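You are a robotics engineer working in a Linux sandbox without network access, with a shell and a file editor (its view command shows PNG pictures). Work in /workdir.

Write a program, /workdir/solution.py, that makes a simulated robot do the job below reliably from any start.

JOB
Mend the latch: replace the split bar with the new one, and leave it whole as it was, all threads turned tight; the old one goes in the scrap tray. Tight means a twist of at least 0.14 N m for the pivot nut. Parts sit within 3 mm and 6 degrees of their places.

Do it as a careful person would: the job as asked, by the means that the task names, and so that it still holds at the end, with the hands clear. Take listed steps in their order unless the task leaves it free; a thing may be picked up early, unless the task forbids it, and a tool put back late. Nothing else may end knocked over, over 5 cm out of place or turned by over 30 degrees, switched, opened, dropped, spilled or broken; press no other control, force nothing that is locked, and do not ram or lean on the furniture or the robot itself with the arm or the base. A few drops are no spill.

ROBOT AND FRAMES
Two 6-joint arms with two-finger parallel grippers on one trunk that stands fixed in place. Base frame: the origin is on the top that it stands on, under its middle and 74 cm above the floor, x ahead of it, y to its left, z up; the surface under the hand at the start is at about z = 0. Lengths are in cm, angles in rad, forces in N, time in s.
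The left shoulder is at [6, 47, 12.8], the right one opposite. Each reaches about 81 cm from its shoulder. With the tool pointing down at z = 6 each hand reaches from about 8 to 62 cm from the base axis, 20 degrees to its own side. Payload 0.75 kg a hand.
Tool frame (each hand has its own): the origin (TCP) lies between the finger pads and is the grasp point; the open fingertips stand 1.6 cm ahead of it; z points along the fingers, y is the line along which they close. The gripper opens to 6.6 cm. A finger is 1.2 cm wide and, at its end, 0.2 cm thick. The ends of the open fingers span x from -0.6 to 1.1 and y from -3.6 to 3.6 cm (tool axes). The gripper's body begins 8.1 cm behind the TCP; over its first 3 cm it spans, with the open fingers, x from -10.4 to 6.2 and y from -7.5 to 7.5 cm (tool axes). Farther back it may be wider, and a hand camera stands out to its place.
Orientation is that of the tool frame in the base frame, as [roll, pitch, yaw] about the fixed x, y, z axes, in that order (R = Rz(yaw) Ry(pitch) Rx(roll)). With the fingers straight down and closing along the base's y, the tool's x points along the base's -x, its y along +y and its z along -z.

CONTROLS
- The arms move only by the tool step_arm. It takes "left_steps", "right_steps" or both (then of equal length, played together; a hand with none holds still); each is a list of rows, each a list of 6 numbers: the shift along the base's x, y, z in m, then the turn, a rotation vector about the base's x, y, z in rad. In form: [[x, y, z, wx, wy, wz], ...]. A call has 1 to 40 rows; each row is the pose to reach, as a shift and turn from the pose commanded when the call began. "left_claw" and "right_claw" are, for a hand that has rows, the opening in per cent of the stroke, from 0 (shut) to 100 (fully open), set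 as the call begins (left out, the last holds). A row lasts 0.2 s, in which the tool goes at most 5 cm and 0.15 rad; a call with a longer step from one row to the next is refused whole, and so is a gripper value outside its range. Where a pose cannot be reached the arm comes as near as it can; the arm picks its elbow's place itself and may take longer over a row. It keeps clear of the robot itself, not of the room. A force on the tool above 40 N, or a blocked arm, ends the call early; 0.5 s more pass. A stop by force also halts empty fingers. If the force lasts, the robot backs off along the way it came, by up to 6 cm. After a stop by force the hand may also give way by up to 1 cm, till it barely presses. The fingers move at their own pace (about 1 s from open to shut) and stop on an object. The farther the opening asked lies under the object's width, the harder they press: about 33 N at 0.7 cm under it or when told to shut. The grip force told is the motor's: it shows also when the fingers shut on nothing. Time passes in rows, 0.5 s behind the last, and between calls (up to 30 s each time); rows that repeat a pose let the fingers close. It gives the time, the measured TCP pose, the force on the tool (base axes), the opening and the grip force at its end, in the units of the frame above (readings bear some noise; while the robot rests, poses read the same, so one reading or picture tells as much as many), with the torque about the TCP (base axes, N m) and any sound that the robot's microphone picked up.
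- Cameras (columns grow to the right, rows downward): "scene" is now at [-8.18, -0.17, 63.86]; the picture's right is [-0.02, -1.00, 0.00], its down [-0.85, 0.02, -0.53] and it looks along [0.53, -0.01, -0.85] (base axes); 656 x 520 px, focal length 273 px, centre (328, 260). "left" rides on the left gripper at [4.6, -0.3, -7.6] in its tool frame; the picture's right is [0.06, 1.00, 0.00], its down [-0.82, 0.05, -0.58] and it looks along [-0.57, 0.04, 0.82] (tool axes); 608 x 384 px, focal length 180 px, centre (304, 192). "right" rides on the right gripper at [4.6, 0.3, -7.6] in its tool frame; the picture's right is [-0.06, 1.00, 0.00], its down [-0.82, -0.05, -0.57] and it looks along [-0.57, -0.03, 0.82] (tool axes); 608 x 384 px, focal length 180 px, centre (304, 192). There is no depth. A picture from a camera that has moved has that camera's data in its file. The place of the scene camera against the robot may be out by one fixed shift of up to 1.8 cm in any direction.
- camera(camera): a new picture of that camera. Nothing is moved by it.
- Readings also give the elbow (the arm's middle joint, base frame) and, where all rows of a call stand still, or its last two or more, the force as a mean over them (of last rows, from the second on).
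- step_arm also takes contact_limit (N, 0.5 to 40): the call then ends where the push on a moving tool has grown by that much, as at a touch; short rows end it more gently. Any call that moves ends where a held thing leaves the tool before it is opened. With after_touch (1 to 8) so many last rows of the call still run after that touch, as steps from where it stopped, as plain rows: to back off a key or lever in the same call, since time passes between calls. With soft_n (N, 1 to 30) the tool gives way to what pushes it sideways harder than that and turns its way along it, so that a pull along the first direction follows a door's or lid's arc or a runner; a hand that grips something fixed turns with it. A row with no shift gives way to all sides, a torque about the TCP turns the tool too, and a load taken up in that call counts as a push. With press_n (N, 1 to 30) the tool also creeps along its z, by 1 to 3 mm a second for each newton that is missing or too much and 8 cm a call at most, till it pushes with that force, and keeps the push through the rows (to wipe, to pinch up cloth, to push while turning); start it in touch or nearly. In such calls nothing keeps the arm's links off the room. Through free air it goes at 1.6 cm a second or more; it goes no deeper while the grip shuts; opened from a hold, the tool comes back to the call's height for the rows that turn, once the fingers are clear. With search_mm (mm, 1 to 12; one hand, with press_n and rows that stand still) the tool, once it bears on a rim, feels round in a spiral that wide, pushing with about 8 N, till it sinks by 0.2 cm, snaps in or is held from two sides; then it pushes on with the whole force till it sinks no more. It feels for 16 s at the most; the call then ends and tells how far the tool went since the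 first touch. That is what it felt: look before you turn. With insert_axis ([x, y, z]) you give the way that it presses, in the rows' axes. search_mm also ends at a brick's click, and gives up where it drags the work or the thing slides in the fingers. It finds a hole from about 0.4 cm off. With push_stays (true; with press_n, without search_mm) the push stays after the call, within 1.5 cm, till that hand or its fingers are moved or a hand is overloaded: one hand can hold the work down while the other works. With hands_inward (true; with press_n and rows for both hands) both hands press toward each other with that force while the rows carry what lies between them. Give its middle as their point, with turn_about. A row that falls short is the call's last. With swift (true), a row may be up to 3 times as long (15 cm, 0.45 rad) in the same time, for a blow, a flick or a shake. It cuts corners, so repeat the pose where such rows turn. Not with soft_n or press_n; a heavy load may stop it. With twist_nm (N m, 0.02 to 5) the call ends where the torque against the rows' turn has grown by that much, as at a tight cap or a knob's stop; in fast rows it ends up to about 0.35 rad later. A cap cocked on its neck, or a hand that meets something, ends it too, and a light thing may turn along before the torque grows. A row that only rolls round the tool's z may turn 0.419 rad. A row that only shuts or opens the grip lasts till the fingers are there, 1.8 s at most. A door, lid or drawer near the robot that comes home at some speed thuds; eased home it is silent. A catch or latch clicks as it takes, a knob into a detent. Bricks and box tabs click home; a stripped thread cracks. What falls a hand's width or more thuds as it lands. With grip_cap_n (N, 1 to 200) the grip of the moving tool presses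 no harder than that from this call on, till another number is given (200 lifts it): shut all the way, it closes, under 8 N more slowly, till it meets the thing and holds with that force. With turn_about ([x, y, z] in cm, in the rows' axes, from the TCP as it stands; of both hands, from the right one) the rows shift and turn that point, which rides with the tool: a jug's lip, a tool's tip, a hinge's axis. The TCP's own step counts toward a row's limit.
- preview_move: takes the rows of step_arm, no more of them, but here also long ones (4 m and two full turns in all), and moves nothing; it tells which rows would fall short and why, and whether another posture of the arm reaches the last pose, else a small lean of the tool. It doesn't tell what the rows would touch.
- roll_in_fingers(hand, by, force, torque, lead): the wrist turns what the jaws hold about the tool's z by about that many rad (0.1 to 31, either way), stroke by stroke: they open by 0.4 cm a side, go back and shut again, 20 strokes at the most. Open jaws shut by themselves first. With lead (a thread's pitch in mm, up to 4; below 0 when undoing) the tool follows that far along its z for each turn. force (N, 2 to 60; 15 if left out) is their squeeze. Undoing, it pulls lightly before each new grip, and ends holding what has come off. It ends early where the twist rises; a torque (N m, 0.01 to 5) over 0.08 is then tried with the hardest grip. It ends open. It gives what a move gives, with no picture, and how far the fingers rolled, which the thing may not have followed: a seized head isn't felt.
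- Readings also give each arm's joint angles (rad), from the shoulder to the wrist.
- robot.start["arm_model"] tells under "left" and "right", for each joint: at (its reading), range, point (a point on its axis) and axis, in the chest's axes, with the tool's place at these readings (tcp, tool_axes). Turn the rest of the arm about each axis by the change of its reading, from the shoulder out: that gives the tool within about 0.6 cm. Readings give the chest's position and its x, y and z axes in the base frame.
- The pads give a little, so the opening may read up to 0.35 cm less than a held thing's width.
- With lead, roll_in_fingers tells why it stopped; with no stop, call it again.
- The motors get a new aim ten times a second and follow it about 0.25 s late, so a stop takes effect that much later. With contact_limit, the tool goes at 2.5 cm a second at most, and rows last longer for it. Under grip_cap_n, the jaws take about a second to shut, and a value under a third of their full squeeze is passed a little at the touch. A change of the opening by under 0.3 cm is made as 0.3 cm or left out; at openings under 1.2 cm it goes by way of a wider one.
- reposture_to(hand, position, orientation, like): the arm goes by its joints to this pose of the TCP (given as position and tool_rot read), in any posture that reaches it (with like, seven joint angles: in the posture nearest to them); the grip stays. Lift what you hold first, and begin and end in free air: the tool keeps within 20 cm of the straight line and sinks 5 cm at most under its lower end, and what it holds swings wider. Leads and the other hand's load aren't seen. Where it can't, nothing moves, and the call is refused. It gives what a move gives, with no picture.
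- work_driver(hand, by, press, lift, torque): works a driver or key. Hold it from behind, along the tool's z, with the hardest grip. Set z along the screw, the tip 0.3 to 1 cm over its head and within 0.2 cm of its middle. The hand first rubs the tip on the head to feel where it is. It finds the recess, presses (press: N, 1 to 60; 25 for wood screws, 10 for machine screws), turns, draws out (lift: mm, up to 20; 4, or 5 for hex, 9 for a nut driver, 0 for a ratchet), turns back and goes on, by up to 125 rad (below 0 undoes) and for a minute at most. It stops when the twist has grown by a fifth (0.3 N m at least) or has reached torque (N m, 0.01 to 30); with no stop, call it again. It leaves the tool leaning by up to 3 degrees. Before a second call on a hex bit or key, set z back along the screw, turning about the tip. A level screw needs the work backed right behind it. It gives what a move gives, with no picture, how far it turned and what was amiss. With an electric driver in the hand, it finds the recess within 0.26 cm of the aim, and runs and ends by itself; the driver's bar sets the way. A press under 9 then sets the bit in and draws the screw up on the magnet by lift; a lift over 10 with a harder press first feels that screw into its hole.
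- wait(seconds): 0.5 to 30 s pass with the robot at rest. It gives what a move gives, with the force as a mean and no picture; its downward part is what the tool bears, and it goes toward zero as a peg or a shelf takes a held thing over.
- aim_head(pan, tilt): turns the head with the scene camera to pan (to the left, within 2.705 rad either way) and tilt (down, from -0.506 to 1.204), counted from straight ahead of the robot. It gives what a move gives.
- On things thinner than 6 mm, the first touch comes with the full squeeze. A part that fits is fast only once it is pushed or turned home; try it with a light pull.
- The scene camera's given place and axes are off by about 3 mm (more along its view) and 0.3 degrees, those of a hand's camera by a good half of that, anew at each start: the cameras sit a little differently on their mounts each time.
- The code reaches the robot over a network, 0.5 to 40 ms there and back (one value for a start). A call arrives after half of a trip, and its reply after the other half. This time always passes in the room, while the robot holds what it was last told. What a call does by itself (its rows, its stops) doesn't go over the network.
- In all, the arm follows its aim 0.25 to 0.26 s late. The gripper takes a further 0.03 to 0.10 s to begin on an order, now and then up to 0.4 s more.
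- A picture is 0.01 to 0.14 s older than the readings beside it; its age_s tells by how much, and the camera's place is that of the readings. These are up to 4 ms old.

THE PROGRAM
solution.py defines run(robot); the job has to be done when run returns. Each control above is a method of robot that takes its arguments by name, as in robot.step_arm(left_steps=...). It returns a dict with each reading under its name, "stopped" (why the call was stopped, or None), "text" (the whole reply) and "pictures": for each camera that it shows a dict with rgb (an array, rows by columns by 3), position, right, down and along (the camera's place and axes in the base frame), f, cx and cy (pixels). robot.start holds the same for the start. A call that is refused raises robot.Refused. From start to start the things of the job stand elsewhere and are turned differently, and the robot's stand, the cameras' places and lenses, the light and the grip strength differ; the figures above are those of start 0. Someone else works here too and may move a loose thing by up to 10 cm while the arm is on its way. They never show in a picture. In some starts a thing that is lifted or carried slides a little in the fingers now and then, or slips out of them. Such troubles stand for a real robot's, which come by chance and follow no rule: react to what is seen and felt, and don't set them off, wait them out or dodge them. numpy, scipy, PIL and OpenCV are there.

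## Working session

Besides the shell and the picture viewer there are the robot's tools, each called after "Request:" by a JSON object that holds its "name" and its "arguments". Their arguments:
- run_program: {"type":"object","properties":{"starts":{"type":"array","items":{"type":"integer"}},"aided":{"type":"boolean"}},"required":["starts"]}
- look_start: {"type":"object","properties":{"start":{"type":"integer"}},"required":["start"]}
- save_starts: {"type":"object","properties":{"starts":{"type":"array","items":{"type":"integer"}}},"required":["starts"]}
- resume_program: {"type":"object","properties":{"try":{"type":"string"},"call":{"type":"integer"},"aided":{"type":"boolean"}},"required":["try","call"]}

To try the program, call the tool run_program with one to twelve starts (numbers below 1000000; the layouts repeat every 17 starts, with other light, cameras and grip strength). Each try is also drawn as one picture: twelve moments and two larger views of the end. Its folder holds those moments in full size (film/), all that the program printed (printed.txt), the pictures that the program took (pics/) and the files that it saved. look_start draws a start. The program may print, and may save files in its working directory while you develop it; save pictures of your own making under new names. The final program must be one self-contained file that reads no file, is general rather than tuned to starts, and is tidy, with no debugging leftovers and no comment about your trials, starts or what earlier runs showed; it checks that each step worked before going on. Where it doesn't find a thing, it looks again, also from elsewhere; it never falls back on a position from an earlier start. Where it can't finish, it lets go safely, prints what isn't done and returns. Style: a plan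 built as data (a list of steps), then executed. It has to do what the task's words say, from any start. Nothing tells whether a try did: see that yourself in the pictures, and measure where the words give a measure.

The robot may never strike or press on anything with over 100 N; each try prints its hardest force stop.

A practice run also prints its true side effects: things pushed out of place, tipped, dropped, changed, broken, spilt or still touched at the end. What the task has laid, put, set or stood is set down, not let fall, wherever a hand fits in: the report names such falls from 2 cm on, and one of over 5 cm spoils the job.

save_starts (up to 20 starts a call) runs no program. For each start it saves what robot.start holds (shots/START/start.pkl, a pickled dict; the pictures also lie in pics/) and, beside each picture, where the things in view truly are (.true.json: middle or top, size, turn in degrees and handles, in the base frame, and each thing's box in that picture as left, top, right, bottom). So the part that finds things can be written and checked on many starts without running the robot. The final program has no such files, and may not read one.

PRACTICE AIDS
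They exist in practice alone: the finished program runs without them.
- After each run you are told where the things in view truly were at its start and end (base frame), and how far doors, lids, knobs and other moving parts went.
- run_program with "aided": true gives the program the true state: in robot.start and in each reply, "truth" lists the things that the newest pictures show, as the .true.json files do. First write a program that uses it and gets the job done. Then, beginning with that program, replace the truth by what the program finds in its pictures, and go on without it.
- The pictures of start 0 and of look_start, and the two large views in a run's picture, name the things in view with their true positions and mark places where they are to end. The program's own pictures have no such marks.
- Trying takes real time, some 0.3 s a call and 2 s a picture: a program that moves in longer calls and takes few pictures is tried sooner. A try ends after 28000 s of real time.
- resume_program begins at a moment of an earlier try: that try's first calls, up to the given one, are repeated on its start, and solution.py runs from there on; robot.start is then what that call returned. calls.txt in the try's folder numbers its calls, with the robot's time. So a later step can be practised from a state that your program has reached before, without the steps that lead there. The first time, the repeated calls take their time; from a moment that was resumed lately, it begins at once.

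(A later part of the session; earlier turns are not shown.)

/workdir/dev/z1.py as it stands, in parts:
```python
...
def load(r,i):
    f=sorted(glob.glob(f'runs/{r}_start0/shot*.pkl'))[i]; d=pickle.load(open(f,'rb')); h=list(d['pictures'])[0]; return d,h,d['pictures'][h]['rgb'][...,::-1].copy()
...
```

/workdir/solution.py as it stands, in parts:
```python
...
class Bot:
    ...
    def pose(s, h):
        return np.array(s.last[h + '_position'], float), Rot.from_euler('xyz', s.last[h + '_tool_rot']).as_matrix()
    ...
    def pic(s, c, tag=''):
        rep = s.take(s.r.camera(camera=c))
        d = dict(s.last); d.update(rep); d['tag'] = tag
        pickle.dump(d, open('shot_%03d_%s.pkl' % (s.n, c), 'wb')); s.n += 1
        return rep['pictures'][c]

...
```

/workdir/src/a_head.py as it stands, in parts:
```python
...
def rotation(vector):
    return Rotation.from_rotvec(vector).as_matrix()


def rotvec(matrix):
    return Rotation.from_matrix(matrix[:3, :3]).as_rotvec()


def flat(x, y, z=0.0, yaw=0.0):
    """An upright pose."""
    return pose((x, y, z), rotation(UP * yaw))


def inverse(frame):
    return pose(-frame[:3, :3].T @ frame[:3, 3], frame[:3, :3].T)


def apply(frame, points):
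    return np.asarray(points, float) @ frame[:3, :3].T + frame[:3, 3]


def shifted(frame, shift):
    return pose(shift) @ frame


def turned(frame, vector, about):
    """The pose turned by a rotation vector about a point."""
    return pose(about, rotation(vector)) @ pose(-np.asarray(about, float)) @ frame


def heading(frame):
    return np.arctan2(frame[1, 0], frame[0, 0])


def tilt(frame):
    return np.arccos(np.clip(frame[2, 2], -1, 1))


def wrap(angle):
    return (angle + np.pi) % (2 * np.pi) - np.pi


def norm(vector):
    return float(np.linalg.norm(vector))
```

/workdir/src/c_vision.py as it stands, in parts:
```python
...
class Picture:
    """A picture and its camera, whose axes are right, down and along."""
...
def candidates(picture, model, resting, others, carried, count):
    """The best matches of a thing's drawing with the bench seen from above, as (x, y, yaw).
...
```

```bash
cd /workdir; cat > src/d_arms.py <<'E'

# ---------------------------------------------------------------- arms

JOINTS = [0, 1, 3, 4, 5, 6]
PLAY = np.array([0.0045, 0.011, 0.007, 0.0015, 0.002, 0.0045])  # lag of each joint under friction
STROKE = 6.6
WRIST_LENGTH = 20.0
FULL_REACH = 58.5
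ROLL_LIMIT = 2.85


class Mishap(Exception):
    """Something went otherwise than planned."""


def downward(x, y, z, yaw):
    """A tool pose with the fingers down; at yaw 0 the hand's camera is on the -x side."""
    return flat(x, y, z, yaw) @ pose(rotation=np.diag([-1.0, 1.0, -1.0]))


def difference(goal, start):
    return np.concatenate([goal[:3, 3] - start[:3, 3], rotvec(goal @ inverse(start))])


def displaced(frame, change):
    return pose(frame[:3, 3] + change[:3], rotation(change[3:]) @ frame[:3, :3])


class Hand:
    """One arm. Poses given to it are true ones: `error` leads from the read pose to the true."""

    def __init__(self, robot, name):
        self.robot, self.name = robot, name
        self.side = 1 if name == "left" else -1
        self.model = robot.start["arm_model"][name]
        self.chest = pose(robot.start["chest position"], np.transpose(robot.start["chest axes"]))
        self.shoulder = apply(self.chest, self.model["point"][1])
        self.note(robot.start)
        self.mount = inverse(self.read) @ Picture(robot.start["pictures"][name]).camera
        self.error = np.zeros(6)
        self.sighted = False
        self.slack = np.zeros(6)
        self.held = self.hold = None

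    def note(self, reply):
        self.read = pose(reply[self.name + "_position"],
                         Rotation.from_euler("xyz", reply[self.name + "_tool_rot"]).as_matrix())
        self.angles = np.array(reply[self.name + "_joint angles"])[JOINTS]
        self.width = reply[self.name + "_width"]
        self.force = np.array(reply[self.name + "_wrist_force"])
        self.torque = np.array(reply[self.name + "_ft_torque"])

    @property
    def tool(self):
        return displaced(self.read, self.error)

    def picture(self):
        picture = Picture(self.robot.camera(camera=self.name)["pictures"][self.name])
        self.read = picture.camera @ inverse(self.mount)
        picture.camera = self.tool @ self.mount
        return picture

    def fingers(self):
        return [(model, self.tool @ pose((0, side * self.width / 2, 0)))
                for side, model in FINGERS.items()]

    def kinematics(self, angles):
        """The tool's pose and the Jacobian at these joint angles."""
        frame, axes, points = self.chest, [], []
        for joint, angle in zip(JOINTS, angles):
            axis, point = np.array(self.model["axis"][joint]), self.model["point"][joint]
            axes.append(frame[:3, :3] @ axis)
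            points.append(apply(frame, point))
            frame = frame @ turned(np.eye(4), axis * (angle - self.model["at"][joint]), point)
        tool = frame @ pose(self.model["tcp"], np.transpose(self.model["tool_axes"]))
        return tool, np.hstack([np.cross(axes, tool[:3, 3] - points), axes]).T

    def bearing(self, point):
        return np.arctan2(*(point - self.shoulder)[1::-1])

    def roll(self, tool):
        """How far the wrist is turned from its middle at this pose, seen from above."""
        return wrap(heading(tool) - np.pi - self.bearing(tool[:3, 3]))

    def strain(self, tool):
        """Zero for an easy pose, over one for a pose out of reach."""
        stretch = norm(apply(displaced(tool, -self.error), (0, 0, -WRIST_LENGTH)) - self.shoulder)
        return max(0, 1 + (stretch - FULL_REACH) / 8, 1 + (abs(self.roll(tool)) - ROLL_LIMIT) / 0.2)

    def path(self, start, goal, pivot=(0, 0, 0), stride=2.5, swing=0.12):
        """Poses that take a point of the tool straight to its goal, within the wrist's range."""
        spin = (self.roll(goal) - self.roll(start)
                + self.bearing(goal[:3, 3]) - self.bearing(start[:3, 3]))
        lean = rotvec(inverse(flat(0, 0, 0, spin)) @ goal @ inverse(start))
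        origin = apply(start, pivot)
        shift = apply(goal, pivot) - origin
        angle = abs(spin) + norm(lean)
        count = int(max((norm(shift) + angle * norm(pivot)) / stride, angle / swing)) + 1
        return [shifted(turned(turned(start, lean * part, origin), UP * spin * part, origin),
                        shift * part) for part in np.arange(1, count + 1) / count]

    def command(self, rows, opening=None, **options):
        """Play rows of shifts and turns; tell whether they were stopped, and what was heard."""
        options[self.name + "_steps"] = (np.array(rows) / (100, 100, 100, 1, 1, 1)).tolist()
        if opening is not None:
            options[self.name + "_claw"] = float(np.clip(100 * opening / STROKE, 0, 100))
        reply = self.robot.step_arm(**options)
        self.note(reply)
        self.heard = " ".join(line for line in reply["text"].splitlines() if "heard" in line)
        if self.held and self.width < 1.2:
            raise Mishap(f"the {self.held} slipped out of the {self.name} hand")
        return reply["stopped"]

    def follow(self, path, opening=None, **options):
        """Go through these poses, leading each joint by its play; tell why it stopped, if so."""
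        while path:
            angles, slack = self.angles, self.slack
            model, jacobian = self.kinematics(angles)
            offset, aim = difference(self.read, model), displaced(self.read, jacobian @ (slack * PLAY))
            rows = []
            while path and len(rows) < 38 and not (rows and norm(rows[-1][3:]) > 2.8):
                goal, before = displaced(path.pop(0), -self.error), angles
                for _ in range(2):
                    change = np.linalg.solve(jacobian, difference(goal, displaced(model, offset)))
                    angles = angles + np.clip(change, -0.3, 0.3)
                    model, jacobian = self.kinematics(angles)
                slack = np.where(np.abs(angles - before) > 0.15 * PLAY, np.sign(angles - before), slack)
                rows.append(difference(displaced(goal, jacobian @ (slack * PLAY)), aim))
            rows = self.eased(rows)
            stopped = self.command(rows + rows[-1:], opening, **options)
            self.slack = np.zeros(6) if stopped else np.clip(slack + (angles - self.angles) / PLAY, -1, 1)
            if stopped:
                return stopped
        return None

    @staticmethod
    def eased(rows):
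        """The rows with any step that is too long for one row cut down to size."""
        result, last = [], np.eye(4)
        for row in rows:
            step = difference(displaced(np.eye(4), row), last)
            last = displaced(last, step / max(1, norm(step[:3]) / 4.8, norm(step[3:]) / 0.148))
            result.append(difference(last, np.eye(4)))
        return result

    def move(self, goal, opening=None, stride=2.5, **options):
        return self.follow(self.path(self.tool, goal, stride=stride), opening, **options)

    def settle(self, goal, tolerance=0.15):
        """Close in on a pose nearby; tell how far off the tool stays."""
        for attempt in range(6):
            miss = difference(goal, self.tool)
            off = max(norm(miss[:3]), 10 * norm(miss[3:]))
            if off < tolerance or attempt == 5:
                return off
            if self.move(goal):
                raise Mishap(f"the {self.name} hand met something")

    def jaws(self, opening, **options):
        self.command(np.zeros((1, 6)), opening, **options)

    def spin(self, angle, pace=0.4, **options):
        """Turn the last joint alone, anticlockwise from above; tell why it stopped, if so."""
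        jacobian = self.kinematics(self.angles)[1]
        axis = -displaced(self.read, jacobian @ (self.slack * PLAY))[:3, 2]
        calls = int(abs(angle) / min(3.0, 38 * pace)) + 1
        count = int(abs(angle) / calls / pace) + 1
        rows = [[0, 0, 0, *(axis * angle / calls * (k + 1) / count)] for k in range(count)]
        for _ in range(calls):
            stopped = self.command(rows, **options)
            if stopped:
                return stopped
        return None
E
cat > src/e_bench.py <<'E'

# ---------------------------------------------------------------- the bench and what lies on it

SEATS = {"old bar": flat(0, 0, 2.2), "new bar": flat(0, 0, 2.2),
         "staple": flat(0.62, -16, 2.2), "nut": flat(0, 0, 3.68)}
WIDTHS = {"old bar": 2.8, "new bar": 2.8, "staple": 2.4, "nut": 3.0}
BOARD_TOP = 2.2
TRAVEL_HEIGHT = 11.0


def middle(name):
    """The pose of the middle of a thing's underside, in its own frame."""
    corners = MODELS[name].corners
    return flat(*(corners.min(0) + corners.max(0))[:2] / 2)


def spreads(shift, rise, lean, yaw):
    return (shift, shift, rise, lean * DEG, lean * DEG, yaw * DEG)


class Bench:
    """Where things are believed to be, and the looking that keeps the belief true."""

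    def __init__(self, robot):
        self.robot = robot
        self.hands = [Hand(robot, "left"), Hand(robot, "right")]
        self.places = {}
        self.fitted = {"old bar", "staple", "nut"}
        self.scene_error = np.eye(4)

    def place(self, name):
        for hand in self.hands:
            if hand.held == name:
                return hand.tool @ hand.hold
        return self.places[name]

    def on_board(self, place):
        """A pose in the board's frame."""
        return inverse(self.places["board"]) @ place

    def things(self, *but):
        return [(MODELS[name], self.place(name)) for name in self.places if name not in but]

    def park(self, hand):
        goal = downward(24, 36 * hand.side, 25, 0)
        if norm(difference(goal, hand.tool)[:3]) > 4:
            above = shifted(hand.tool, UP * np.clip(25 - hand.tool[2, 3], 0, 8))
            if hand.follow(hand.path(hand.tool, above) + hand.path(above, goal, stride=4)):
                raise Mishap(f"the {hand.name} hand met something on its way back")

    def travel(self, hand, goal, opening=None):
        """Take the empty hand up, across and down to a pose, with the other one out of the way."""
        for other in self.hands:
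            if other is not hand:
                self.park(other)
        corners = [hand.tool] + [shifted(frame, UP * max(0, TRAVEL_HEIGHT - frame[2, 3]))
                                 for frame in (hand.tool, goal)] + [goal]
        path = [frame for a, b in zip(corners, corners[1:]) for frame in hand.path(a, b, stride=3.5)]
        if hand.follow(path, opening):
            raise Mishap(f"the {hand.name} hand met something on its way")

    def sight_board(self, hand, picture):
        """Learn from the board where the hand truly is; tell whether the board was seen."""
        board = self.places["board"]
        spread = spreads(0.35, 0.3, 1.2, 1.2) if hand.sighted else spreads(1.0, 0.8, 3, 3)
        with_hand = hand.fingers() + ([(MODELS[hand.held], self.place(hand.held))] if hand.held else [])
        found = fit(picture, MODELS["board"], board, pose(hand.tool[:3, 3]), spread,
                    with_hand, self.things("board", hand.held))
        if found.support < 0.7 or found.extent < 50:
            return False
        hand.error = difference(board @ inverse(found.pose) @ hand.tool, hand.read)
        hand.sighted = True
        picture.camera = hand.tool @ hand.mount
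        return True

    def sight_held(self, hand, picture):
        """Learn how the held part lies in the fingers; tell whether it was seen."""
        found = fit(picture, MODELS[hand.held], self.place(hand.held), hand.tool,
                    (0.35, 0.12, 0.25, 1 * DEG, 4 * DEG, 1 * DEG),
                    hand.fingers() + self.things(hand.held))
        if found.support < 0.55:
            return False
        hand.hold = inverse(hand.tool) @ found.pose
        return True

    def sight_part(self, hand, picture, name, spread):
        """Learn where a part lies that the hand is over; tell whether it was seen."""
        guess = self.places[name]
        pivot = guess @ middle(name)
        found = fit(picture, MODELS[name], guess, pivot, spread, hand.fingers() + self.things(name))
        if found.support < 0.55:
            return False
        self.places[name] = found.pose
        return True

    def best_match(self, picture, name, hand=None):
        """The likeliest pose of a thing anywhere in a picture."""
        model, resting = MODELS[name], inverse(middle(name))
        others = self.things(name) + (hand.fingers() if hand else [])
        riders = [(MODELS[part], SEATS[part]) for part in sorted(self.fitted) if name == "board"]
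        best = Fit(None)
        for x, y, yaw, _ in candidates(picture, model, resting, others, riders, 2):
            for turn in (0, np.pi):
                pivot = flat(x, y, 0, yaw + turn)
                guess = pivot @ resting
                found = fit(picture, model, guess, pivot,
                            spreads(1, 1 if name == "board" else 0.2, 0.4, 2), others,
                            [(part, guess @ seat) for part, seat in riders])
                best = max(best, found, key=lambda one: one.support)
        return best

    def overview(self):
        picture = Picture(self.robot.camera(camera="scene")["pictures"]["scene"])
        picture.camera = self.scene_error @ picture.camera
        return picture

    def survey(self):
        for hand in self.hands:
            self.park(hand)
        self.robot.aim_head(pan=0.0, tilt=1.0)
        picture = self.overview()
        seen = self.best_match(picture, "board").pose
        board = flat(*seen[:2, 3], 0, heading(seen))
        self.scene_error = pose(-UP * seen[2, 3])
        picture.camera = self.scene_error @ picture.camera
        self.places = {"board": board, **{name: board @ SEATS[name] for name in sorted(self.fitted)}}
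        for name in ("tray", "new bar"):
            self.places[name] = self.best_match(picture, name).pose
E
cat > dev/harness.py <<'E'

# ================= development harness (not part of the final program)
import pickle as _pk, time as _time, os as _os
np.set_printoptions(precision=2, suppress=True, linewidth=200)
class Spy:
    def __init__(s, robot, start=None, n=0):
        s._r = robot; s.start = start or robot.start; s.Refused = robot.Refused; s.n = n; s.truth = []; s.last = dict(robot.start); s.shots = 0
    def __getattr__(s, name):
        f = getattr(s._r, name)
        def call(**kw):
            rep = f(**kw); s.n += 1
            s.last.update({k: v for k, v in rep.items() if k != 'pictures'})
            if name == 'camera':
                s.truth = rep.get('truth', []); s.shots += 1
                tr = ' '.join('%s%s y%s t%s' % (t['name'].split()[-1] if 'bar' not in t['name'] else t['name'], t['centre'], t['yaw'], t.get('tilt')) for t in s.truth if t['name'] in ('split bar', 'new bar', 'latch staple', 'pivot nut'))
                print('#%d camera %s %s' % (s.n, kw['camera'], tr))
                d = dict(s.last); d['pictures'] = rep['pictures']; d['truth'] = s.truth
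                if KEEP: _pk.dump(d, open('shot_%03d.pkl' % s.n, 'wb'))
                return rep
            h = 'left' if 'left_steps' in kw or kw.get('hand') == 'left' else 'right'
            rows = kw.get(h + '_steps')
            extra = {k: v for k, v in kw.items() if not k.endswith('_steps')}
            txt = [l for l in rep['text'].split('\n') if not l.startswith(('t:', 'left', 'right', 'chest', 'head'))]
            print('#%d %s t%.0f' % (s.n, h[0] if name == 'step_arm' else name, rep.get('t', 0)), ('%dx%s' % (len(rows), np.array(rows[-1]) * (100, 100, 100, 1, 1, 1))) if rows else '', extra or '',
                  'p', rep.get(h + '_position'), 'r', rep.get(h + '_tool_rot'), 'F', rep.get(h + '_wrist_force'), 'T', rep.get(h + '_ft_torque'), 'w', rep.get(h + '_width'), [t[:150] for t in txt] or '')
            return rep
        return call
KEEP = True
SPY = None
_fit = fit
def _draw(pic, r, sc=1.5):
    im = cv2.resize(np.clip(pic.rgb[..., ::-1] - 6, 0, 255).astype('u1'), None, fx=sc, fy=sc, interpolation=cv2.INTER_CUBIC)
    if hasattr(r, 'debug'):
        o, px, dist, st, miss = r.debug
        for p, n, d, s, m in zip(px, o.normal, dist, st, miss):
            q = (p + n * (d - m) + .5) * sc - .5
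            cv2.circle(im, tuple((q * 16).astype(int)), 16, (0, 255, 0) if s > .5 and abs(m) < 1 else ((0, 0, 255) if s <= .5 else (255, 0, 255)), -1, cv2.LINE_AA, 4)
    return im
_count = [0]
def fit(picture, model, guess, pivot, spread, others=(), carried=(), **kw):
    r = _fit(picture, model, guess, pivot, spread, others, carried, **kw)
    name = [k for k, m in MODELS.items() if m is model][0]
    _count[0] += 1
    c = r.pose @ middle(name) if name != 'board' else r.pose
    print('     fit%d %s sup %.2f ext %.0f at %s yaw %.1f tilt %.1f change %s %s' % (_count[0], name, r.support, r.extent, c[:3, 3], heading(c) / DEG, tilt(c) / DEG, getattr(r, 'change', np.zeros(6))[:3], getattr(r, 'change', np.zeros(6))[3:] / DEG))
    if KEEP:
        cv2.imwrite('fit_%03d.jpg' % _count[0], _draw(picture, r))
        mn = lambda things: [([k for k, m in {**MODELS, **FINGERS}.items() if m is t][0], p) for t, p in things]
        _pk.dump((SPY.n, picture.camera, name, guess, pivot, spread, mn(others), mn(carried)), open('fit_%03d.pkl' % _count[0], 'wb'))
    return r
def save_state(b, tag):
    st = dict(start={k: v for k, v in SPY.start.items()}, last=dict(SPY.last), n=SPY.n, bench={k: v for k, v in b.__dict__.items() if k not in ('robot', 'hands')},
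              hands=[{k: v for k, v in h.__dict__.items() if k != 'robot'} for h in b.hands])
    _pk.dump(st, open('state_%03d.pkl' % SPY.n, 'wb')); print('=== state', SPY.n, tag)
def open_bench(robot, state=None):
    global SPY
    if state is None:
        SPY = Spy(robot); return Bench(SPY)
    st = _pk.loads(state)
    SPY = Spy(robot, st['start'], st['n']); SPY.last = st['last']
    b = Bench(SPY); b.__dict__.update(st['bench'])
    for h, d in zip(b.hands, st['hands']): h.__dict__.update(d)
    return b
E
cat > dev/build.py <<'E'
"""build.py [script] [state.pkl]: concatenate src + harness + script into solution.py; 'final' leaves the harness out"""
import sys, glob, re, base64, pickle, zlib
src = '\n'.join(open(f).read() for f in sorted(glob.glob('/workdir/src/*.py')))
if sys.argv[1] == 'final':
    src = ''.join(l for l in src.splitlines(True) if 'result.debug' not in l)
else:
    state = 'None'
    if len(sys.argv) > 2:
        st = pickle.load(open(sys.argv[2], 'rb'))
        for p in st['start']['pictures'].values(): p['rgb'] = p['rgb'][:8, :8].copy()
        state = "__import__('base64').b64decode(%r)" % base64.b64encode(pickle.dumps(st))
    src += open('/workdir/dev/harness.py').read() + '\nSTATE = ' + state + '\n' + open(sys.argv[1]).read()
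open('/workdir/solution.py', 'w').write(src)
E
cat > dev/x1.py <<'E'
def run(robot):
    b = open_bench(robot, STATE)
    b.survey()
    nut = b.places['nut']
    h = min(b.hands, key=lambda h: h.strain(nut @ downward(0, 0, 2.3, 0)))
    b.travel(h, nut @ downward(0, -4, 10, -np.pi/2), 5.0)
    print(b.sight_board(h, h.picture()), h.error[:3], h.error[3:]/DEG)
    yaw = h.bearing(nut[:3, 3]) - 2.75
    b.travel(h, downward(*nut[:2, 3], 9.5, yaw))
    print('off', h.settle(downward(*nut[:2, 3], 9.5, yaw)))
    p = h.picture(); print(b.sight_board(h, p), h.error[:3], h.error[3:]/DEG); b.sight_part(h, p, 'nut', spreads(.15, .4, 1, 1))
    g = downward(*nut[:2, 3], 6.0, yaw)
    print('off', h.settle(g, .12))
    p = h.picture(); print(b.sight_board(h, p), h.error[:3], h.error[3:]/DEG); b.sight_part(h, p, 'nut', spreads(.15, .4, 1, 1))
    print('off', h.settle(g, .12))
    h.jaws(0)
    save_state(b, 'gripped')
    # the torque needed to undo
    for k in range(6): h.spin(.04, .02)
    h.spin(5.5 - .24)
    print('miss', difference(g, h.tool))
    z = np.zeros((5, 6))
    h.command(z, press_n=4, insert_axis=[0, 0, 1])
    h.command(z[:2])
    h.jaws(4.6); h.spin(-5.5)
    print('miss', difference(g, h.tool))
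    print('off', h.settle(g, .15))
    h.jaws(0)
    save_state(b, 'second')
    for k in range(8):
        h.spin(5.5)
        print('miss', difference(g, h.tool))
        z0 = h.tool[2, 3]
        h.command(z, press_n=4, insert_axis=[0, 0, 1])
        print('rise', h.tool[2, 3] - z0)
        if h.tool[2, 3] - z0 > 1: break
        h.settle(g, .3)
        h.jaws(4.6); h.spin(-5.5)
        g = shifted(g, UP * .11)
        print('off', h.settle(g, .15))
        p = h.picture(); b.sight_board(h, p); b.sight_part(h, p, 'nut', spreads(.15, .4, 1, 1))
        h.jaws(0)
        save_state(b, 'stroke')
    h.picture()
    save_state(b, 'end')
E
python3 dev/build.py dev/x1.py; python3 -c "import solution"
```

```text
(no output)
```

Request:
{"name": "run_program", "arguments": {"starts": [1], "aided": true}}

```text
start 1: the program ran to its end; ended at 252 s after 147 calls; force stops 0; side effects: latch nut is still touched; picture: runs/009_start1/film.png
truly, at the start (base frame, cm): new bar middle [14.8, 13.3, 2.0], turned 68.0 degrees; latch staple middle [38.3, 2.0, 3.6], turned -90.0 degrees; latch keeper middle [35.0, -6.6, 3.6], turned -90.0 degrees; pivot nut middle [37.7, 18.0, 4.9], turned -90.0 degrees; split bar middle [37.7, 6.0, 4.2], turned -90.0 degrees; latch scrap top [36.7, -22.0, 0.4], turned -90.0 degrees; scrap tray middle [36.7, -22.0, 1.5], turned -90.0 degrees; latch leaflet middle [58.7, 12.2, 13.3], turned -90.0 degrees; front shoe middle [24.4, 47.1, 2.5], turned -90.0 degrees; shoe spring middle [26.3, 52.9, 1.4], turned -90.0 degrees; shoe spring middle [22.5, 52.9, 1.4], turned -90.0 degrees
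truly, at the end (base frame, cm): new bar middle [14.8, 13.3, 2.0], turned 68.0 degrees; latch staple middle [38.3, 2.0, 3.6], turned -90.0 degrees; latch keeper middle [35.0, -6.6, 3.6], turned -90.0 degrees; pivot nut middle [37.7, 18.0, 5.0], turned -127.0 degrees; split bar middle [37.7, 6.0, 4.2], turned -90.0 degrees; latch scrap top [36.7, -22.0, 0.4], turned -90.0 degrees; latch leaflet middle [58.7, 12.2, 13.3], turned -90.0 degrees; scrap tray middle [36.7, -22.0, 1.5], turned -90.0 degrees; front shoe middle [24.4, 47.1, 2.5], turned -90.0 degrees; shoe spring middle [26.3, 52.9, 1.4], turned -90.0 degrees; shoe spring middle [22.5, 52.9, 1.4], turned -90.0 degrees
0.76 ext 35 at [36.85 17.1   4.07] yaw -0.2 tilt 0.2 change [ 0.01 -0.    0.03] [-0.02 -0.    0.  ]
#135 l t231 1x[0. 0. 0. 0. 0. 0.] {'left_claw': 0.0} p [37.35, 17.59, 6.64] r [3.11, -0.035, -0.352] F [4.6, -6.8, -0.3] T [0.29, -0.12, 0.1] w 3.0 
=== state 135 stroke
#136 l t233 7x[ 0.    0.    0.   -0.07  0.13  2.75]  p [37.5, 17.46, 6.7] r [-3.131, 0.023, 2.381] F [2.9, -2.8, -8.7] T [-0.4, -0.35, -0.02] w 3.0 
#137 l t235 7x[ 0.    0.    0.   -0.07  0.13  2.75]  p [37.44, 17.66, 6.79] r [3.124, -0.047, -1.147] F [3.3, -6.3, 0.5] T [0.02, 0.07, -0.09] w 3.0 
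miss [ 0.03 -0.04 -0.07  0.02 -0.01  0.8 ]
#138 l t236 5x[0. 0. 0. 0. 0. 0.] {'press_n': 4, 'insert_axis': [0, 0, 1]} p [37.43, 17.66, 6.81] r [3.124, -0.049, -1.138] F [4.8, -5.6, -14.7] T [-0.12, -0.11, -0.04] w 3.0 
rise 0.019999999999999574
#139 l t242 25x[-0.34 -0.05 -1.06  0.04 -0.1  -2.87]  p [37.52, 17.44, 6.78] r [-3.129, -0.005, 2.283] F [-0.1, -1.3, -5.7] T [-0.13, -0.44, 0.09] w 2.96 
#140 l t247 23x[-0.11  0.23 -0.07  0.01 -0.06 -2.63]  p [37.38, 17.53, 6.77] r [3.123, -0.026, -0.351] F [4.2, -5.8, -2.4] T [0.22, -0.11, 0.14] w 2.96 
#141 l t248 1x[0. 0. 0. 0. 0. 0.] {'left_claw': 69.69696969696969} p [37.22, 17.8, 6.68] r [3.131, -0.016, -0.354] F [3.3, -2.9, -0.6] T [-0.09, -0.03, 0.1] w 4.59 
#142 l t249 7x[ 0.    0.    0.    0.04 -0.06 -2.75]  p [37.1, 17.88, 6.64] r [3.135, -0.012, -0.658] F [2.2, -2.0, -0.9] T [-0.09, -0.04, 0.06] w 4.59 
#143 l t250 7x[ 0.    0.    0.    0.04 -0.06 -2.75]  p [37.13, 17.89, 6.53] r [3.138, -0.016, -0.663] F [4.0, -3.3, -0.4] T [0.01, 0.01, 0.03] w 4.59 
#144 l t251 4x[ 0.85 -0.39  0.69 -0.04 -0.01  0.33]  p [37.58, 17.7, 6.85] r [3.126, -0.03, -0.351] F [-1.4, 0.6, -2.7] T [0.0, -0.11, -0.07] w 4.59 
off 0.13986878346479398
#145 camera left new bar[14.8, 13.3, 2.0] y68.0 t0 staple[38.3, 2.0, 3.6] y-90.0 t0 nut[37.7, 18.0, 5.0] y-127.0 t0 split bar[37.7, 6.0, 4.2] y-90.0 t0
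     fit32 board sup 0.99 ext 108 at [36.77 17.13  0.  ] yaw -0.2 tilt 0.0 change [ 0.   -0.01  0.  ] [-0.01  0.01 -0.03]
     fit33 nut sup 0.77 ext 36 at [36.84 17.1   4.05] yaw -0.2 tilt 0.3 change [-0.01 -0.   -0.02] [-0.08  0.   -0.  ]
#146 l t252 1x[0. 0. 0. 0. 0. 0.] {'left_claw': 0.0} p [37.5, 17.48, 6.89] r [3.12, -0.031, -0.349] F [-0.9, 0.4, -0.9] T [-0.03, -0.05, -0.07] w 2.96 
=== state 146 stroke
#147 camera left new bar[14.8, 13.3, 2.0] y68.0 t0 staple[38.3, 2.0, 3.6] y-90.0 t0 nut[37.7, 18.0, 5.0] y-127.0 t0 split bar[37.7, 6.0, 4.2] y-90.0 t0
=== state 147 end
```

```bash
cd /workdir; cut -c1-230 runs/009_start1/printed.txt | head -90; wc -l runs/009_start1/calls.txt
```

```text
#1 l t2 8x[-8.3  21.41  2.47 -0.02 -0.01  0.01]  p [23.56, 35.87, 25.62] r [-3.131, 0.007, -3.141] F [2.9, -3.2, 1.9] T [0.03, -0.09, 0.1] w 6.59 
#2 r t5 11x[-10.24 -27.44   2.58   0.02  -0.01  -0.01]  p [23.98, -36.01, 25.86] r [3.128, 0.005, 3.14] F [2.5, 1.5, 1.8] T [0.01, -0.09, -0.08] w 6.59 
#3 aim_head t6  {'pan': 0.0, 'tilt': 1.0} p [23.97, -36.01, 25.85] r [3.128, 0.005, 3.14] F [2.1, 2.9, 3.0] T [0.03, -0.08, -0.11] w 6.59 
#4 camera scene new bar[14.8, 13.3, 2.0] y68.0 t0 staple[38.3, 2.0, 3.6] y-90.0 t0 nut[37.7, 18.0, 4.9] y-90.0 t0 split bar[37.7, 6.0, 4.2] y-90.0 t0
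     fit1 board sup 0.90 ext 138 at [36.77 17.14 -0.19] yaw -0.2 tilt 0.1 change [ 0.24 -0.46 -0.18] [-0.01 -0.06 -0.16]
     fit2 board sup 0.63 ext 91 at [36.7  -4.35 -0.17] yaw 179.9 tilt 0.1 change [-0.23  0.45 -0.17] [ 0.    0.07 -0.14]
     fit3 board sup 0.37 ext 55 at [36.65  8.   -0.02] yaw 179.9 tilt 0.0 change [-0.17 -0.2  -0.02] [-0.01  0.02 -0.09]
     fit4 board sup 0.51 ext 78 at [36.6  26.39  0.08] yaw 0.0 tilt 0.1 change [ 0.1  -2.91  0.06] [ 0.09 -0.02  0.  ]
     fit5 tray sup 0.90 ext 151 at [ 35.64 -22.84  -0.06] yaw 89.9 tilt 0.2 change [ 0.01 -0.04 -0.06] [-0.01 -0.18 -0.08]
     fit6 tray sup 0.90 ext 151 at [ 35.64 -22.84  -0.06] yaw -90.1 tilt 0.2 change [-0.01  0.04 -0.06] [ 0.01  0.18 -0.08]
     fit7 tray sup 0.47 ext 83 at [ 29.36 -22.82  -0.03] yaw 89.9 tilt 0.2 change [ 0.03 -1.41 -0.03] [-0.04 -0.16 -0.08]
     fit8 tray sup 0.45 ext 80 at [ 29.07 -22.82  -0.04] yaw -90.1 tilt 0.2 change [-0.03  1.12 -0.04] [ 0.03  0.16 -0.1 ]
     fit9 new bar sup 0.96 ext 62 at [13.85 12.54  0.01] yaw 157.9 tilt 0.0 change [ 0.26 -0.21  0.01] [0.01 0.   1.87]
     fit10 new bar sup 0.89 ext 57 at [13.83 12.49  0.02] yaw -22.1 tilt 0.0 change [-0.25  0.15  0.02] [ 0.01 -0.    1.88]
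     fit11 new bar sup 0.64 ext 39 at [16.14 18.14 -0.01] yaw 157.8 tilt 0.0 change [ 0.34  0.6  -0.01] [ 0.01 -0.    1.82]
     fit12 new bar sup 0.64 ext 39 at [16.2  18.29 -0.01] yaw -22.2 tilt 0.0 change [-0.35 -0.44 -0.01] [-0.01 -0.    1.84]
#5 l t20 17x[ 13.12 -23.07 -11.95   0.01   0.    -1.58] {'left_claw': 75.75757575757576} p [36.73, 13.45, 12.9] r [-3.103, -0.009, 1.567] F [-5.5, 6.2, -0.5] T [-0.03, 0.04, 0.09] w 5.0 
#6 camera left new bar[14.8, 13.3, 2.0] y68.0 t0 staple[38.3, 2.0, 3.6] y-90.0 t0 nut[37.7, 18.0, 4.9] y-90.0 t0 split bar[37.7, 6.0, 4.2] y-90.0 t0
     fit13 board sup 0.90 ext 165 at [37.31 16.95 -0.24] yaw 1.4 tilt 2.4 change [ 0.4   0.29 -0.1 ] [-2.17 -1.07  1.55]
True [-0.4  -0.29  0.1 ] [ 2.17  1.07 -1.55]
#7 l t25 20x[ 0.35  4.64 -4.61 -0.04 -0.05 -1.92]  p [37.15, 17.62, 9.05] r [3.114, -0.002, -0.354] F [-0.1, -0.7, 2.6] T [0.01, 0.07, 0.06] w 5.0 
#8 l t26 2x[-0.02 -0.25  0.47 -0.01 -0.03  0.  ]  p [37.3, 17.69, 8.64] r [3.119, -0.016, -0.354] F [4.7, -4.1, -0.3] T [0.02, 0.05, -0.06] w 5.0 
#9 l t27 2x[ 0.13 -0.48  1.12 -0.02 -0.02  0.  ]  p [37.31, 17.45, 9.28] r [3.112, -0.035, -0.354] F [4.0, -3.5, -1.1] T [0.06, 0.0, -0.09] w 5.0 
#10 l t28 2x[-0.18 -0.06  0.12  0.    0.01  0.  ]  p [37.05, 17.45, 9.3] r [3.11, -0.025, -0.354] F [0.3, -0.3, -2.5] T [0.0, -0.08, -0.09] w 5.0 
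#11 l t28 2x[ 0.15 -0.05  0.1  -0.   -0.01  0.  ]  p [37.12, 17.36, 9.43] r [3.114, -0.029, -0.345] F [0.5, 1.2, -3.9] T [-0.1, -0.04, -0.04] w 5.0 
off 0.09121715158273064
#12 camera left new bar[14.8, 13.3, 2.0] y68.0 t0 staple[38.3, 2.0, 3.6] y-90.0 t0 nut[37.7, 18.0, 4.9] y-90.0 t0 split bar[37.7, 6.0, 4.2] y-90.0 t0
     fit14 board sup 0.96 ext 133 at [37.06 17.38  0.06] yaw -0.1 tilt 0.2 change [0.29 0.2  0.06] [ 0.25 -0.    0.09]
True [-0.69 -0.49  0.04] [ 1.93  1.07 -1.64]
     fit15 nut sup 0.80 ext 28 at [36.82 17.12  3.75] yaw -0.2 tilt 0.1 change [ 0.05 -0.02  0.07] [ 0.05  0.06 -0.  ]
#13 l t30 3x[ 0.34  1.   -4.83  0.03  0.02  0.  ]  p [37.55, 17.77, 6.02] r [3.119, -0.033, -0.346] F [0.0, -0.3, 2.4] T [0.0, 0.09, 0.1] w 5.0 
#14 l t31 2x[-0.13 -0.7   0.29 -0.01 -0.   -0.01]  p [37.24, 17.56, 6.01] r [3.119, -0.028, -0.353] F [-2.8, 2.4, 0.5] T [0.03, -0.03, 0.04] w 5.0 
#15 l t32 2x[ 0.43  0.18 -0.05 -0.01 -0.    0.01]  p [37.49, 17.58, 5.93] r [3.114, -0.033, -0.352] F [-3.2, 1.9, 1.5] T [0.03, 0.0, 0.07] w 5.0 
off 0.06152934934202666
#16 camera left new bar[14.8, 13.3, 2.0] y68.0 t0 staple[38.3, 2.0, 3.6] y-90.0 t0 nut[37.7, 18.0, 4.9] y-90.0 t0 split bar[37.7, 6.0, 4.2] y-90.0 t0
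     fit16 board sup 1.00 ext 101 at [36.77 17.18 -0.04] yaw -0.1 tilt 0.0 change [ 0.01  0.03 -0.04] [0.01 0.03 0.06]
True [-0.7  -0.52  0.09] [ 1.92  1.04 -1.7 ]
     fit17 nut sup 0.77 ext 38 at [36.83 17.1   3.88] yaw -0.2 tilt 0.1 change [ 0.01 -0.02  0.13] [ 0.07 -0.03  0.  ]
#17 l t33 2x[ 0.18  0.23 -0.03  0.01 -0.    0.01]  p [37.66, 17.76, 5.86] r [3.119, -0.033, -0.353] F [-2.2, 1.5, 1.1] T [0.03, 0.06, -0.05] w 5.0 
#18 l t34 2x[-0.49 -0.42  0.06 -0.    0.01 -0.  ]  p [37.58, 17.69, 5.83] r [3.116, -0.032, -0.344] F [0.1, 0.7, 1.7] T [0.05, -0.06, -0.11] w 5.0 
#19 l t35 2x[-0.1  -0.07  0.11  0.    0.   -0.01]  p [37.33, 17.67, 5.84] r [3.119, -0.023, -0.346] F [-4.1, 4.0, -0.5] T [-0.06, -0.05, 0.06] w 5.0 
#20 l t36 2x[ 0.38  0.24  0.07 -0.   -0.    0.01]  p [37.44, 17.59, 5.98] r [3.117, -0.026, -0.351] F [-3.3, 2.4, -0.4] T [0.08, 0.07, 0.04] w 5.0 
off 0.10211251780511957
#21 l t37 1x[0. 0. 0. 0. 0. 0.] {'left_claw': 0.0} p [37.53, 17.52, 5.99] r [3.116, -0.03, -0.351] F [-1.7, 2.0, 2.9] T [0.06, 0.13, 0.09] w 3.0 
=== state 21 gripped
#22 l t38 3x[ 0.    0.    0.   -0.    0.    0.04]  p [37.57, 17.51, 5.99] r [3.114, -0.03, -0.32] F [-0.6, 1.6, 4.2] T [0.13, 0.14, -0.17] w 3.0 
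#23 l t40 3x[ 0.    0.    0.   -0.    0.    0.04]  p [37.62, 17.48, 5.98] r [3.112, -0.031, -0.283] F [1.0, -0.3, 4.3] T [0.09, 0.2, -0.23] w 3.0 
#24 l t41 3x[ 0.    0.    0.   -0.    0.    0.04]  p [37.63, 17.48, 5.98] r [3.112, -0.028, -0.248] F [-2.2, 2.7, 0.9] T [-0.05, 0.11, -0.31] w 3.0 
#25 l t42 3x[ 0.    0.    0.   -0.    0.    0.04]  p [37.65, 17.48, 5.98] r [3.112, -0.028, -0.21] F [0.3, -0.3, 4.6] T [0.05, 0.17, -0.33] w 3.0 
#26 l t43 3x[ 0.    0.    0.   -0.    0.    0.04]  p [37.66, 17.48, 5.98] r [3.11, -0.026, -0.176] F [-1.5, 1.7, 2.3] T [-0.01, -0.1, -0.34] w 3.0 
#27 l t44 3x[ 0.    0.    0.   -0.    0.    0.04]  p [37.66, 17.49, 5.98] r [3.11, -0.026, -0.136] F [-0.2, 1.3, 1.3] T [-0.07, -0.11, -0.34] w 3.0 
#28 l t46 7x[ 0.    0.    0.   -0.05  0.09  2.63]  p [37.28, 17.63, 5.99] r [-3.136, -0.011, 2.5] F [-6.5, 5.5, 0.1] T [-0.17, -0.07, -0.11] w 3.0 
#29 l t48 7x[ 0.    0.    0.   -0.05  0.09  2.63]  p [37.53, 17.34, 6.04] r [3.121, -0.037, -1.15] F [2.5, -3.0, 5.4] T [0.0, 0.36, -0.1] w 3.0 
miss [-0.06  0.32 -0.13  0.02 -0.02  0.8 ]
#30 l t50 5x[0. 0. 0. 0. 0. 0.] {'press_n': 4, 'insert_axis': [0, 0, 1]} p [37.53, 17.35, 6.07] r [3.123, -0.039, -1.141] F [2.8, -3.8, -14.4] T [-0.3, -0.22, -0.11] w 3.0 
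#31 l t51 2x[0. 0. 0. 0. 0. 0.]  p [37.53, 17.35, 6.07] r [3.122, -0.037, -1.141] F [3.1, -3.7, -14.4] T [-0.28, -0.23, -0.1] w 3.0 
#32 l t52 1x[0. 0. 0. 0. 0. 0.] {'left_claw': 69.69696969696969} p [37.34, 17.64, 6.12] r [3.116, -0.023, -1.141] F [0.8, -0.8, -3.7] T [-0.02, -0.06, -0.04] w 4.59 
#33 l t54 7x[ 0.    0.    0.   -0.05 -0.08 -2.75]  p [37.64, 17.86, 7.1] r [-3.086, -0.05, 2.419] F [-4.5, 4.9, -0.4] T [-0.02, -0.02, 0.08] w 4.59 
#34 l t56 7x[ 0.    0.    0.   -0.05 -0.08 -2.75]  p [37.77, 17.64, 6.46] r [3.14, -0.005, -0.344] F [5.7, -5.1, -0.3] T [0.03, -0.01, 0.04] w 4.59 
miss [-0.3   0.02 -0.55 -0.03 -0.01 -0.  ]
#35 l t57 2x[-0.4   0.11 -0.05 -0.04 -0.02 -0.  ]  p [37.38, 17.73, 6.4] r [3.117, -0.035, -0.353] F [5.8, -5.6, -1.2] T [0.03, 0.07, 0.02] w 4.59 
#36 l t58 2x[ 0.32 -0.28 -0.5  -0.    0.    0.01]  p [37.43, 17.55, 6.41] r [3.108, -0.04, -0.351] F [-1.5, 1.6, 0.1] T [0.1, 0.0, -0.05] w 4.59 
#37 l t59 2x[ 0.06  0.13 -0.5   0.01  0.01  0.  ]  p [37.42, 17.63, 6.09] r [3.112, -0.033, -0.349] F [-5.5, 3.5, 0.1] T [0.0, -0.04, -0.08] w 4.59 
#38 l t60 2x[ 0.05  0.03 -0.18  0.01  0.    0.  ]  p [37.53, 17.68, 5.78] r [3.121, -0.024, -0.344] F [-6.0, 4.1, 0.4] T [0.0, -0.11, -0.06] w 4.59 
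off 0.14742143908588667
#39 l t61 1x[0. 0. 0. 0. 0. 0.] {'left_claw': 0.0} p [37.45, 17.53, 5.83] r [3.117, -0.023, -0.34] F [-3.8, 3.0, 2.5] T [-0.09, -0.09, 0.05] w 3.03 
=== state 39 second
#40 l t63 7x[ 0.    0.    0.   -0.03  0.09  2.75]  p [37.45, 17.51, 5.88] r [-3.131, -0.011, 2.395] F [-3.5, 4.4, 2.4] T [-0.35, 0.18, -0.09] w 3.0 
#41 l t65 7x[ 0.    0.    0.   -0.03  0.09  2.75]  p [37.49, 17.51, 5.98] r [3.121, -0.033, -1.129] F [-1.9, 0.2, 6.2] T [-0.11, 0.45, -0.07] w 3.0 
miss [-0.02  0.15 -0.07  0.01 -0.02  0.78]
#42 l t66 5x[0. 0. 0. 0. 0. 0.] {'press_n': 4, 'insert_axis': [0, 0, 1]} p [37.48, 17.5, 6.01] r [3.122, -0.03, -1.127] F [-2.0, 2.0, -13.8] T [-0.29, -0.11, -0.07] w 3.0 
rise 0.02999999999999936
#43 l t72 25x[-0.48 -0.01 -0.28  0.02 -0.09 -2.82]  p [37.42, 17.55, 6.03] r [-3.126, -0.017, 2.351] F [-0.3, 1.5, -12.1] T [-0.29, -0.16, 0.14] w 3.0 
#44 l t77 24x[-0.01  0.17 -0.12 -0.01 -0.06 -2.71]  p [37.49, 17.48, 6.0] r [3.124, -0.007, -0.365] F [3.6, -2.4, -8.9] T [-0.13, -0.2, 0.09] w 3.0 
#45 l t78 1x[0. 0. 0. 0. 0. 0.] {'left_claw': 69.69696969696969} p [37.25, 17.72, 6.02] r [3.129, 0.009, -0.365] F [2.1, -0.9, -2.1] T [-0.07, -0.03, -0.01] w 4.59 
#46 l t79 7x[ 0.    0.    0.   -0.02 -0.03 -2.75]  p [37.17, 17.67, 6.05] r [3.124, 0.007, -0.647] F [1.1, -1.6, -0.7] T [-0.01, 0.02, 0.07] w 4.59 
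#47 l t80 7x[ 0.    0.    0.   -0.02 -0.03 -2.75]  p [37.19, 17.69, 6.06] r [3.127, 0.007, -0.656] F [2.2, -2.4, -0.1] T [0.0, 0.05, 0.08] w 4.59 
#48 l t81 4x[ 0.51  0.22 -0.04 -0.03 -0.03  0.32]  p [37.65, 17.63, 5.95] r [3.129, -0.024, -0.359] F [5.8, -5.4, -0.9] T [0.0, 0.11, -0.06] w 4.59 
#49 l t82 2x[-0.18  0.03  0.07 -0.01 -0.    0.01]  p [37.41, 17.68, 5.96] r [3.121, -0.033, -0.349] F [5.5, -5.7, -0.6] T [0.07, 0.02, -0.09] w 4.59 
off 0.09073000329038573
#50 camera left new bar[14.8, 13.3, 2.0] y68.0 t0 staple[38.3, 2.0, 3.6] y-90.0 t0 nut[37.7, 18.0, 5.0] y-129.0 t0 split bar[37.7, 6.0, 4.2] y-90.0 t0
     fit18 board sup 1.00 ext 98 at [36.76 17.12  0.05] yaw -0.2 tilt 0.0 change [-0.01 -0.02  0.05] [-0.03  0.   -0.  ]
     fit19 nut sup 0.79 ext 38 at [36.83 17.11  4.  ] yaw -0.2 tilt 0.0 change [0.   0.01 0.12] [-0.11 -0.05  0.  ]
#51 l t83 1x[0. 0. 0. 0. 0. 0.] {'left_claw': 0.0} p [37.35, 17.56, 5.95] r [3.114, -0.037, -0.347] F [5.2, -5.6, -0.3] T [0.24, -0.04, -0.01] w 3.0 
=== state 51 stroke
#52 l t85 7x[ 0.    0.    0.   -0.08  0.12  2.75]  p [37.48, 17.48, 6.01] r [-3.135, 0.021, 2.395] F [2.1, -4.0, -4.0] T [-0.26, -0.12, -0.11] w 3.0 
#53 l t87 7x[ 0.    0.    0.   -0.08  0.12  2.75]  p [37.44, 17.64, 6.1] r [3.131, -0.049, -1.136] F [3.8, -4.1, 0.3] T [-0.17, -0.02, -0.06] w 3.0 
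miss [ 0.03  0.   -0.03  0.02 -0.    0.79]
#54 l t89 5x[0. 0. 0. 0. 0. 0.] {'press_n': 4, 'insert_axis': [0, 0, 1]} p [37.43, 17.64, 6.13] r [3.131, -0.049, -1.127] F [5.6, -6.0, -13.5] T [-0.19, -0.12, -0.05] w 3.0 
rise 0.03000000000000025
147 runs/009_start1/calls.txt
```

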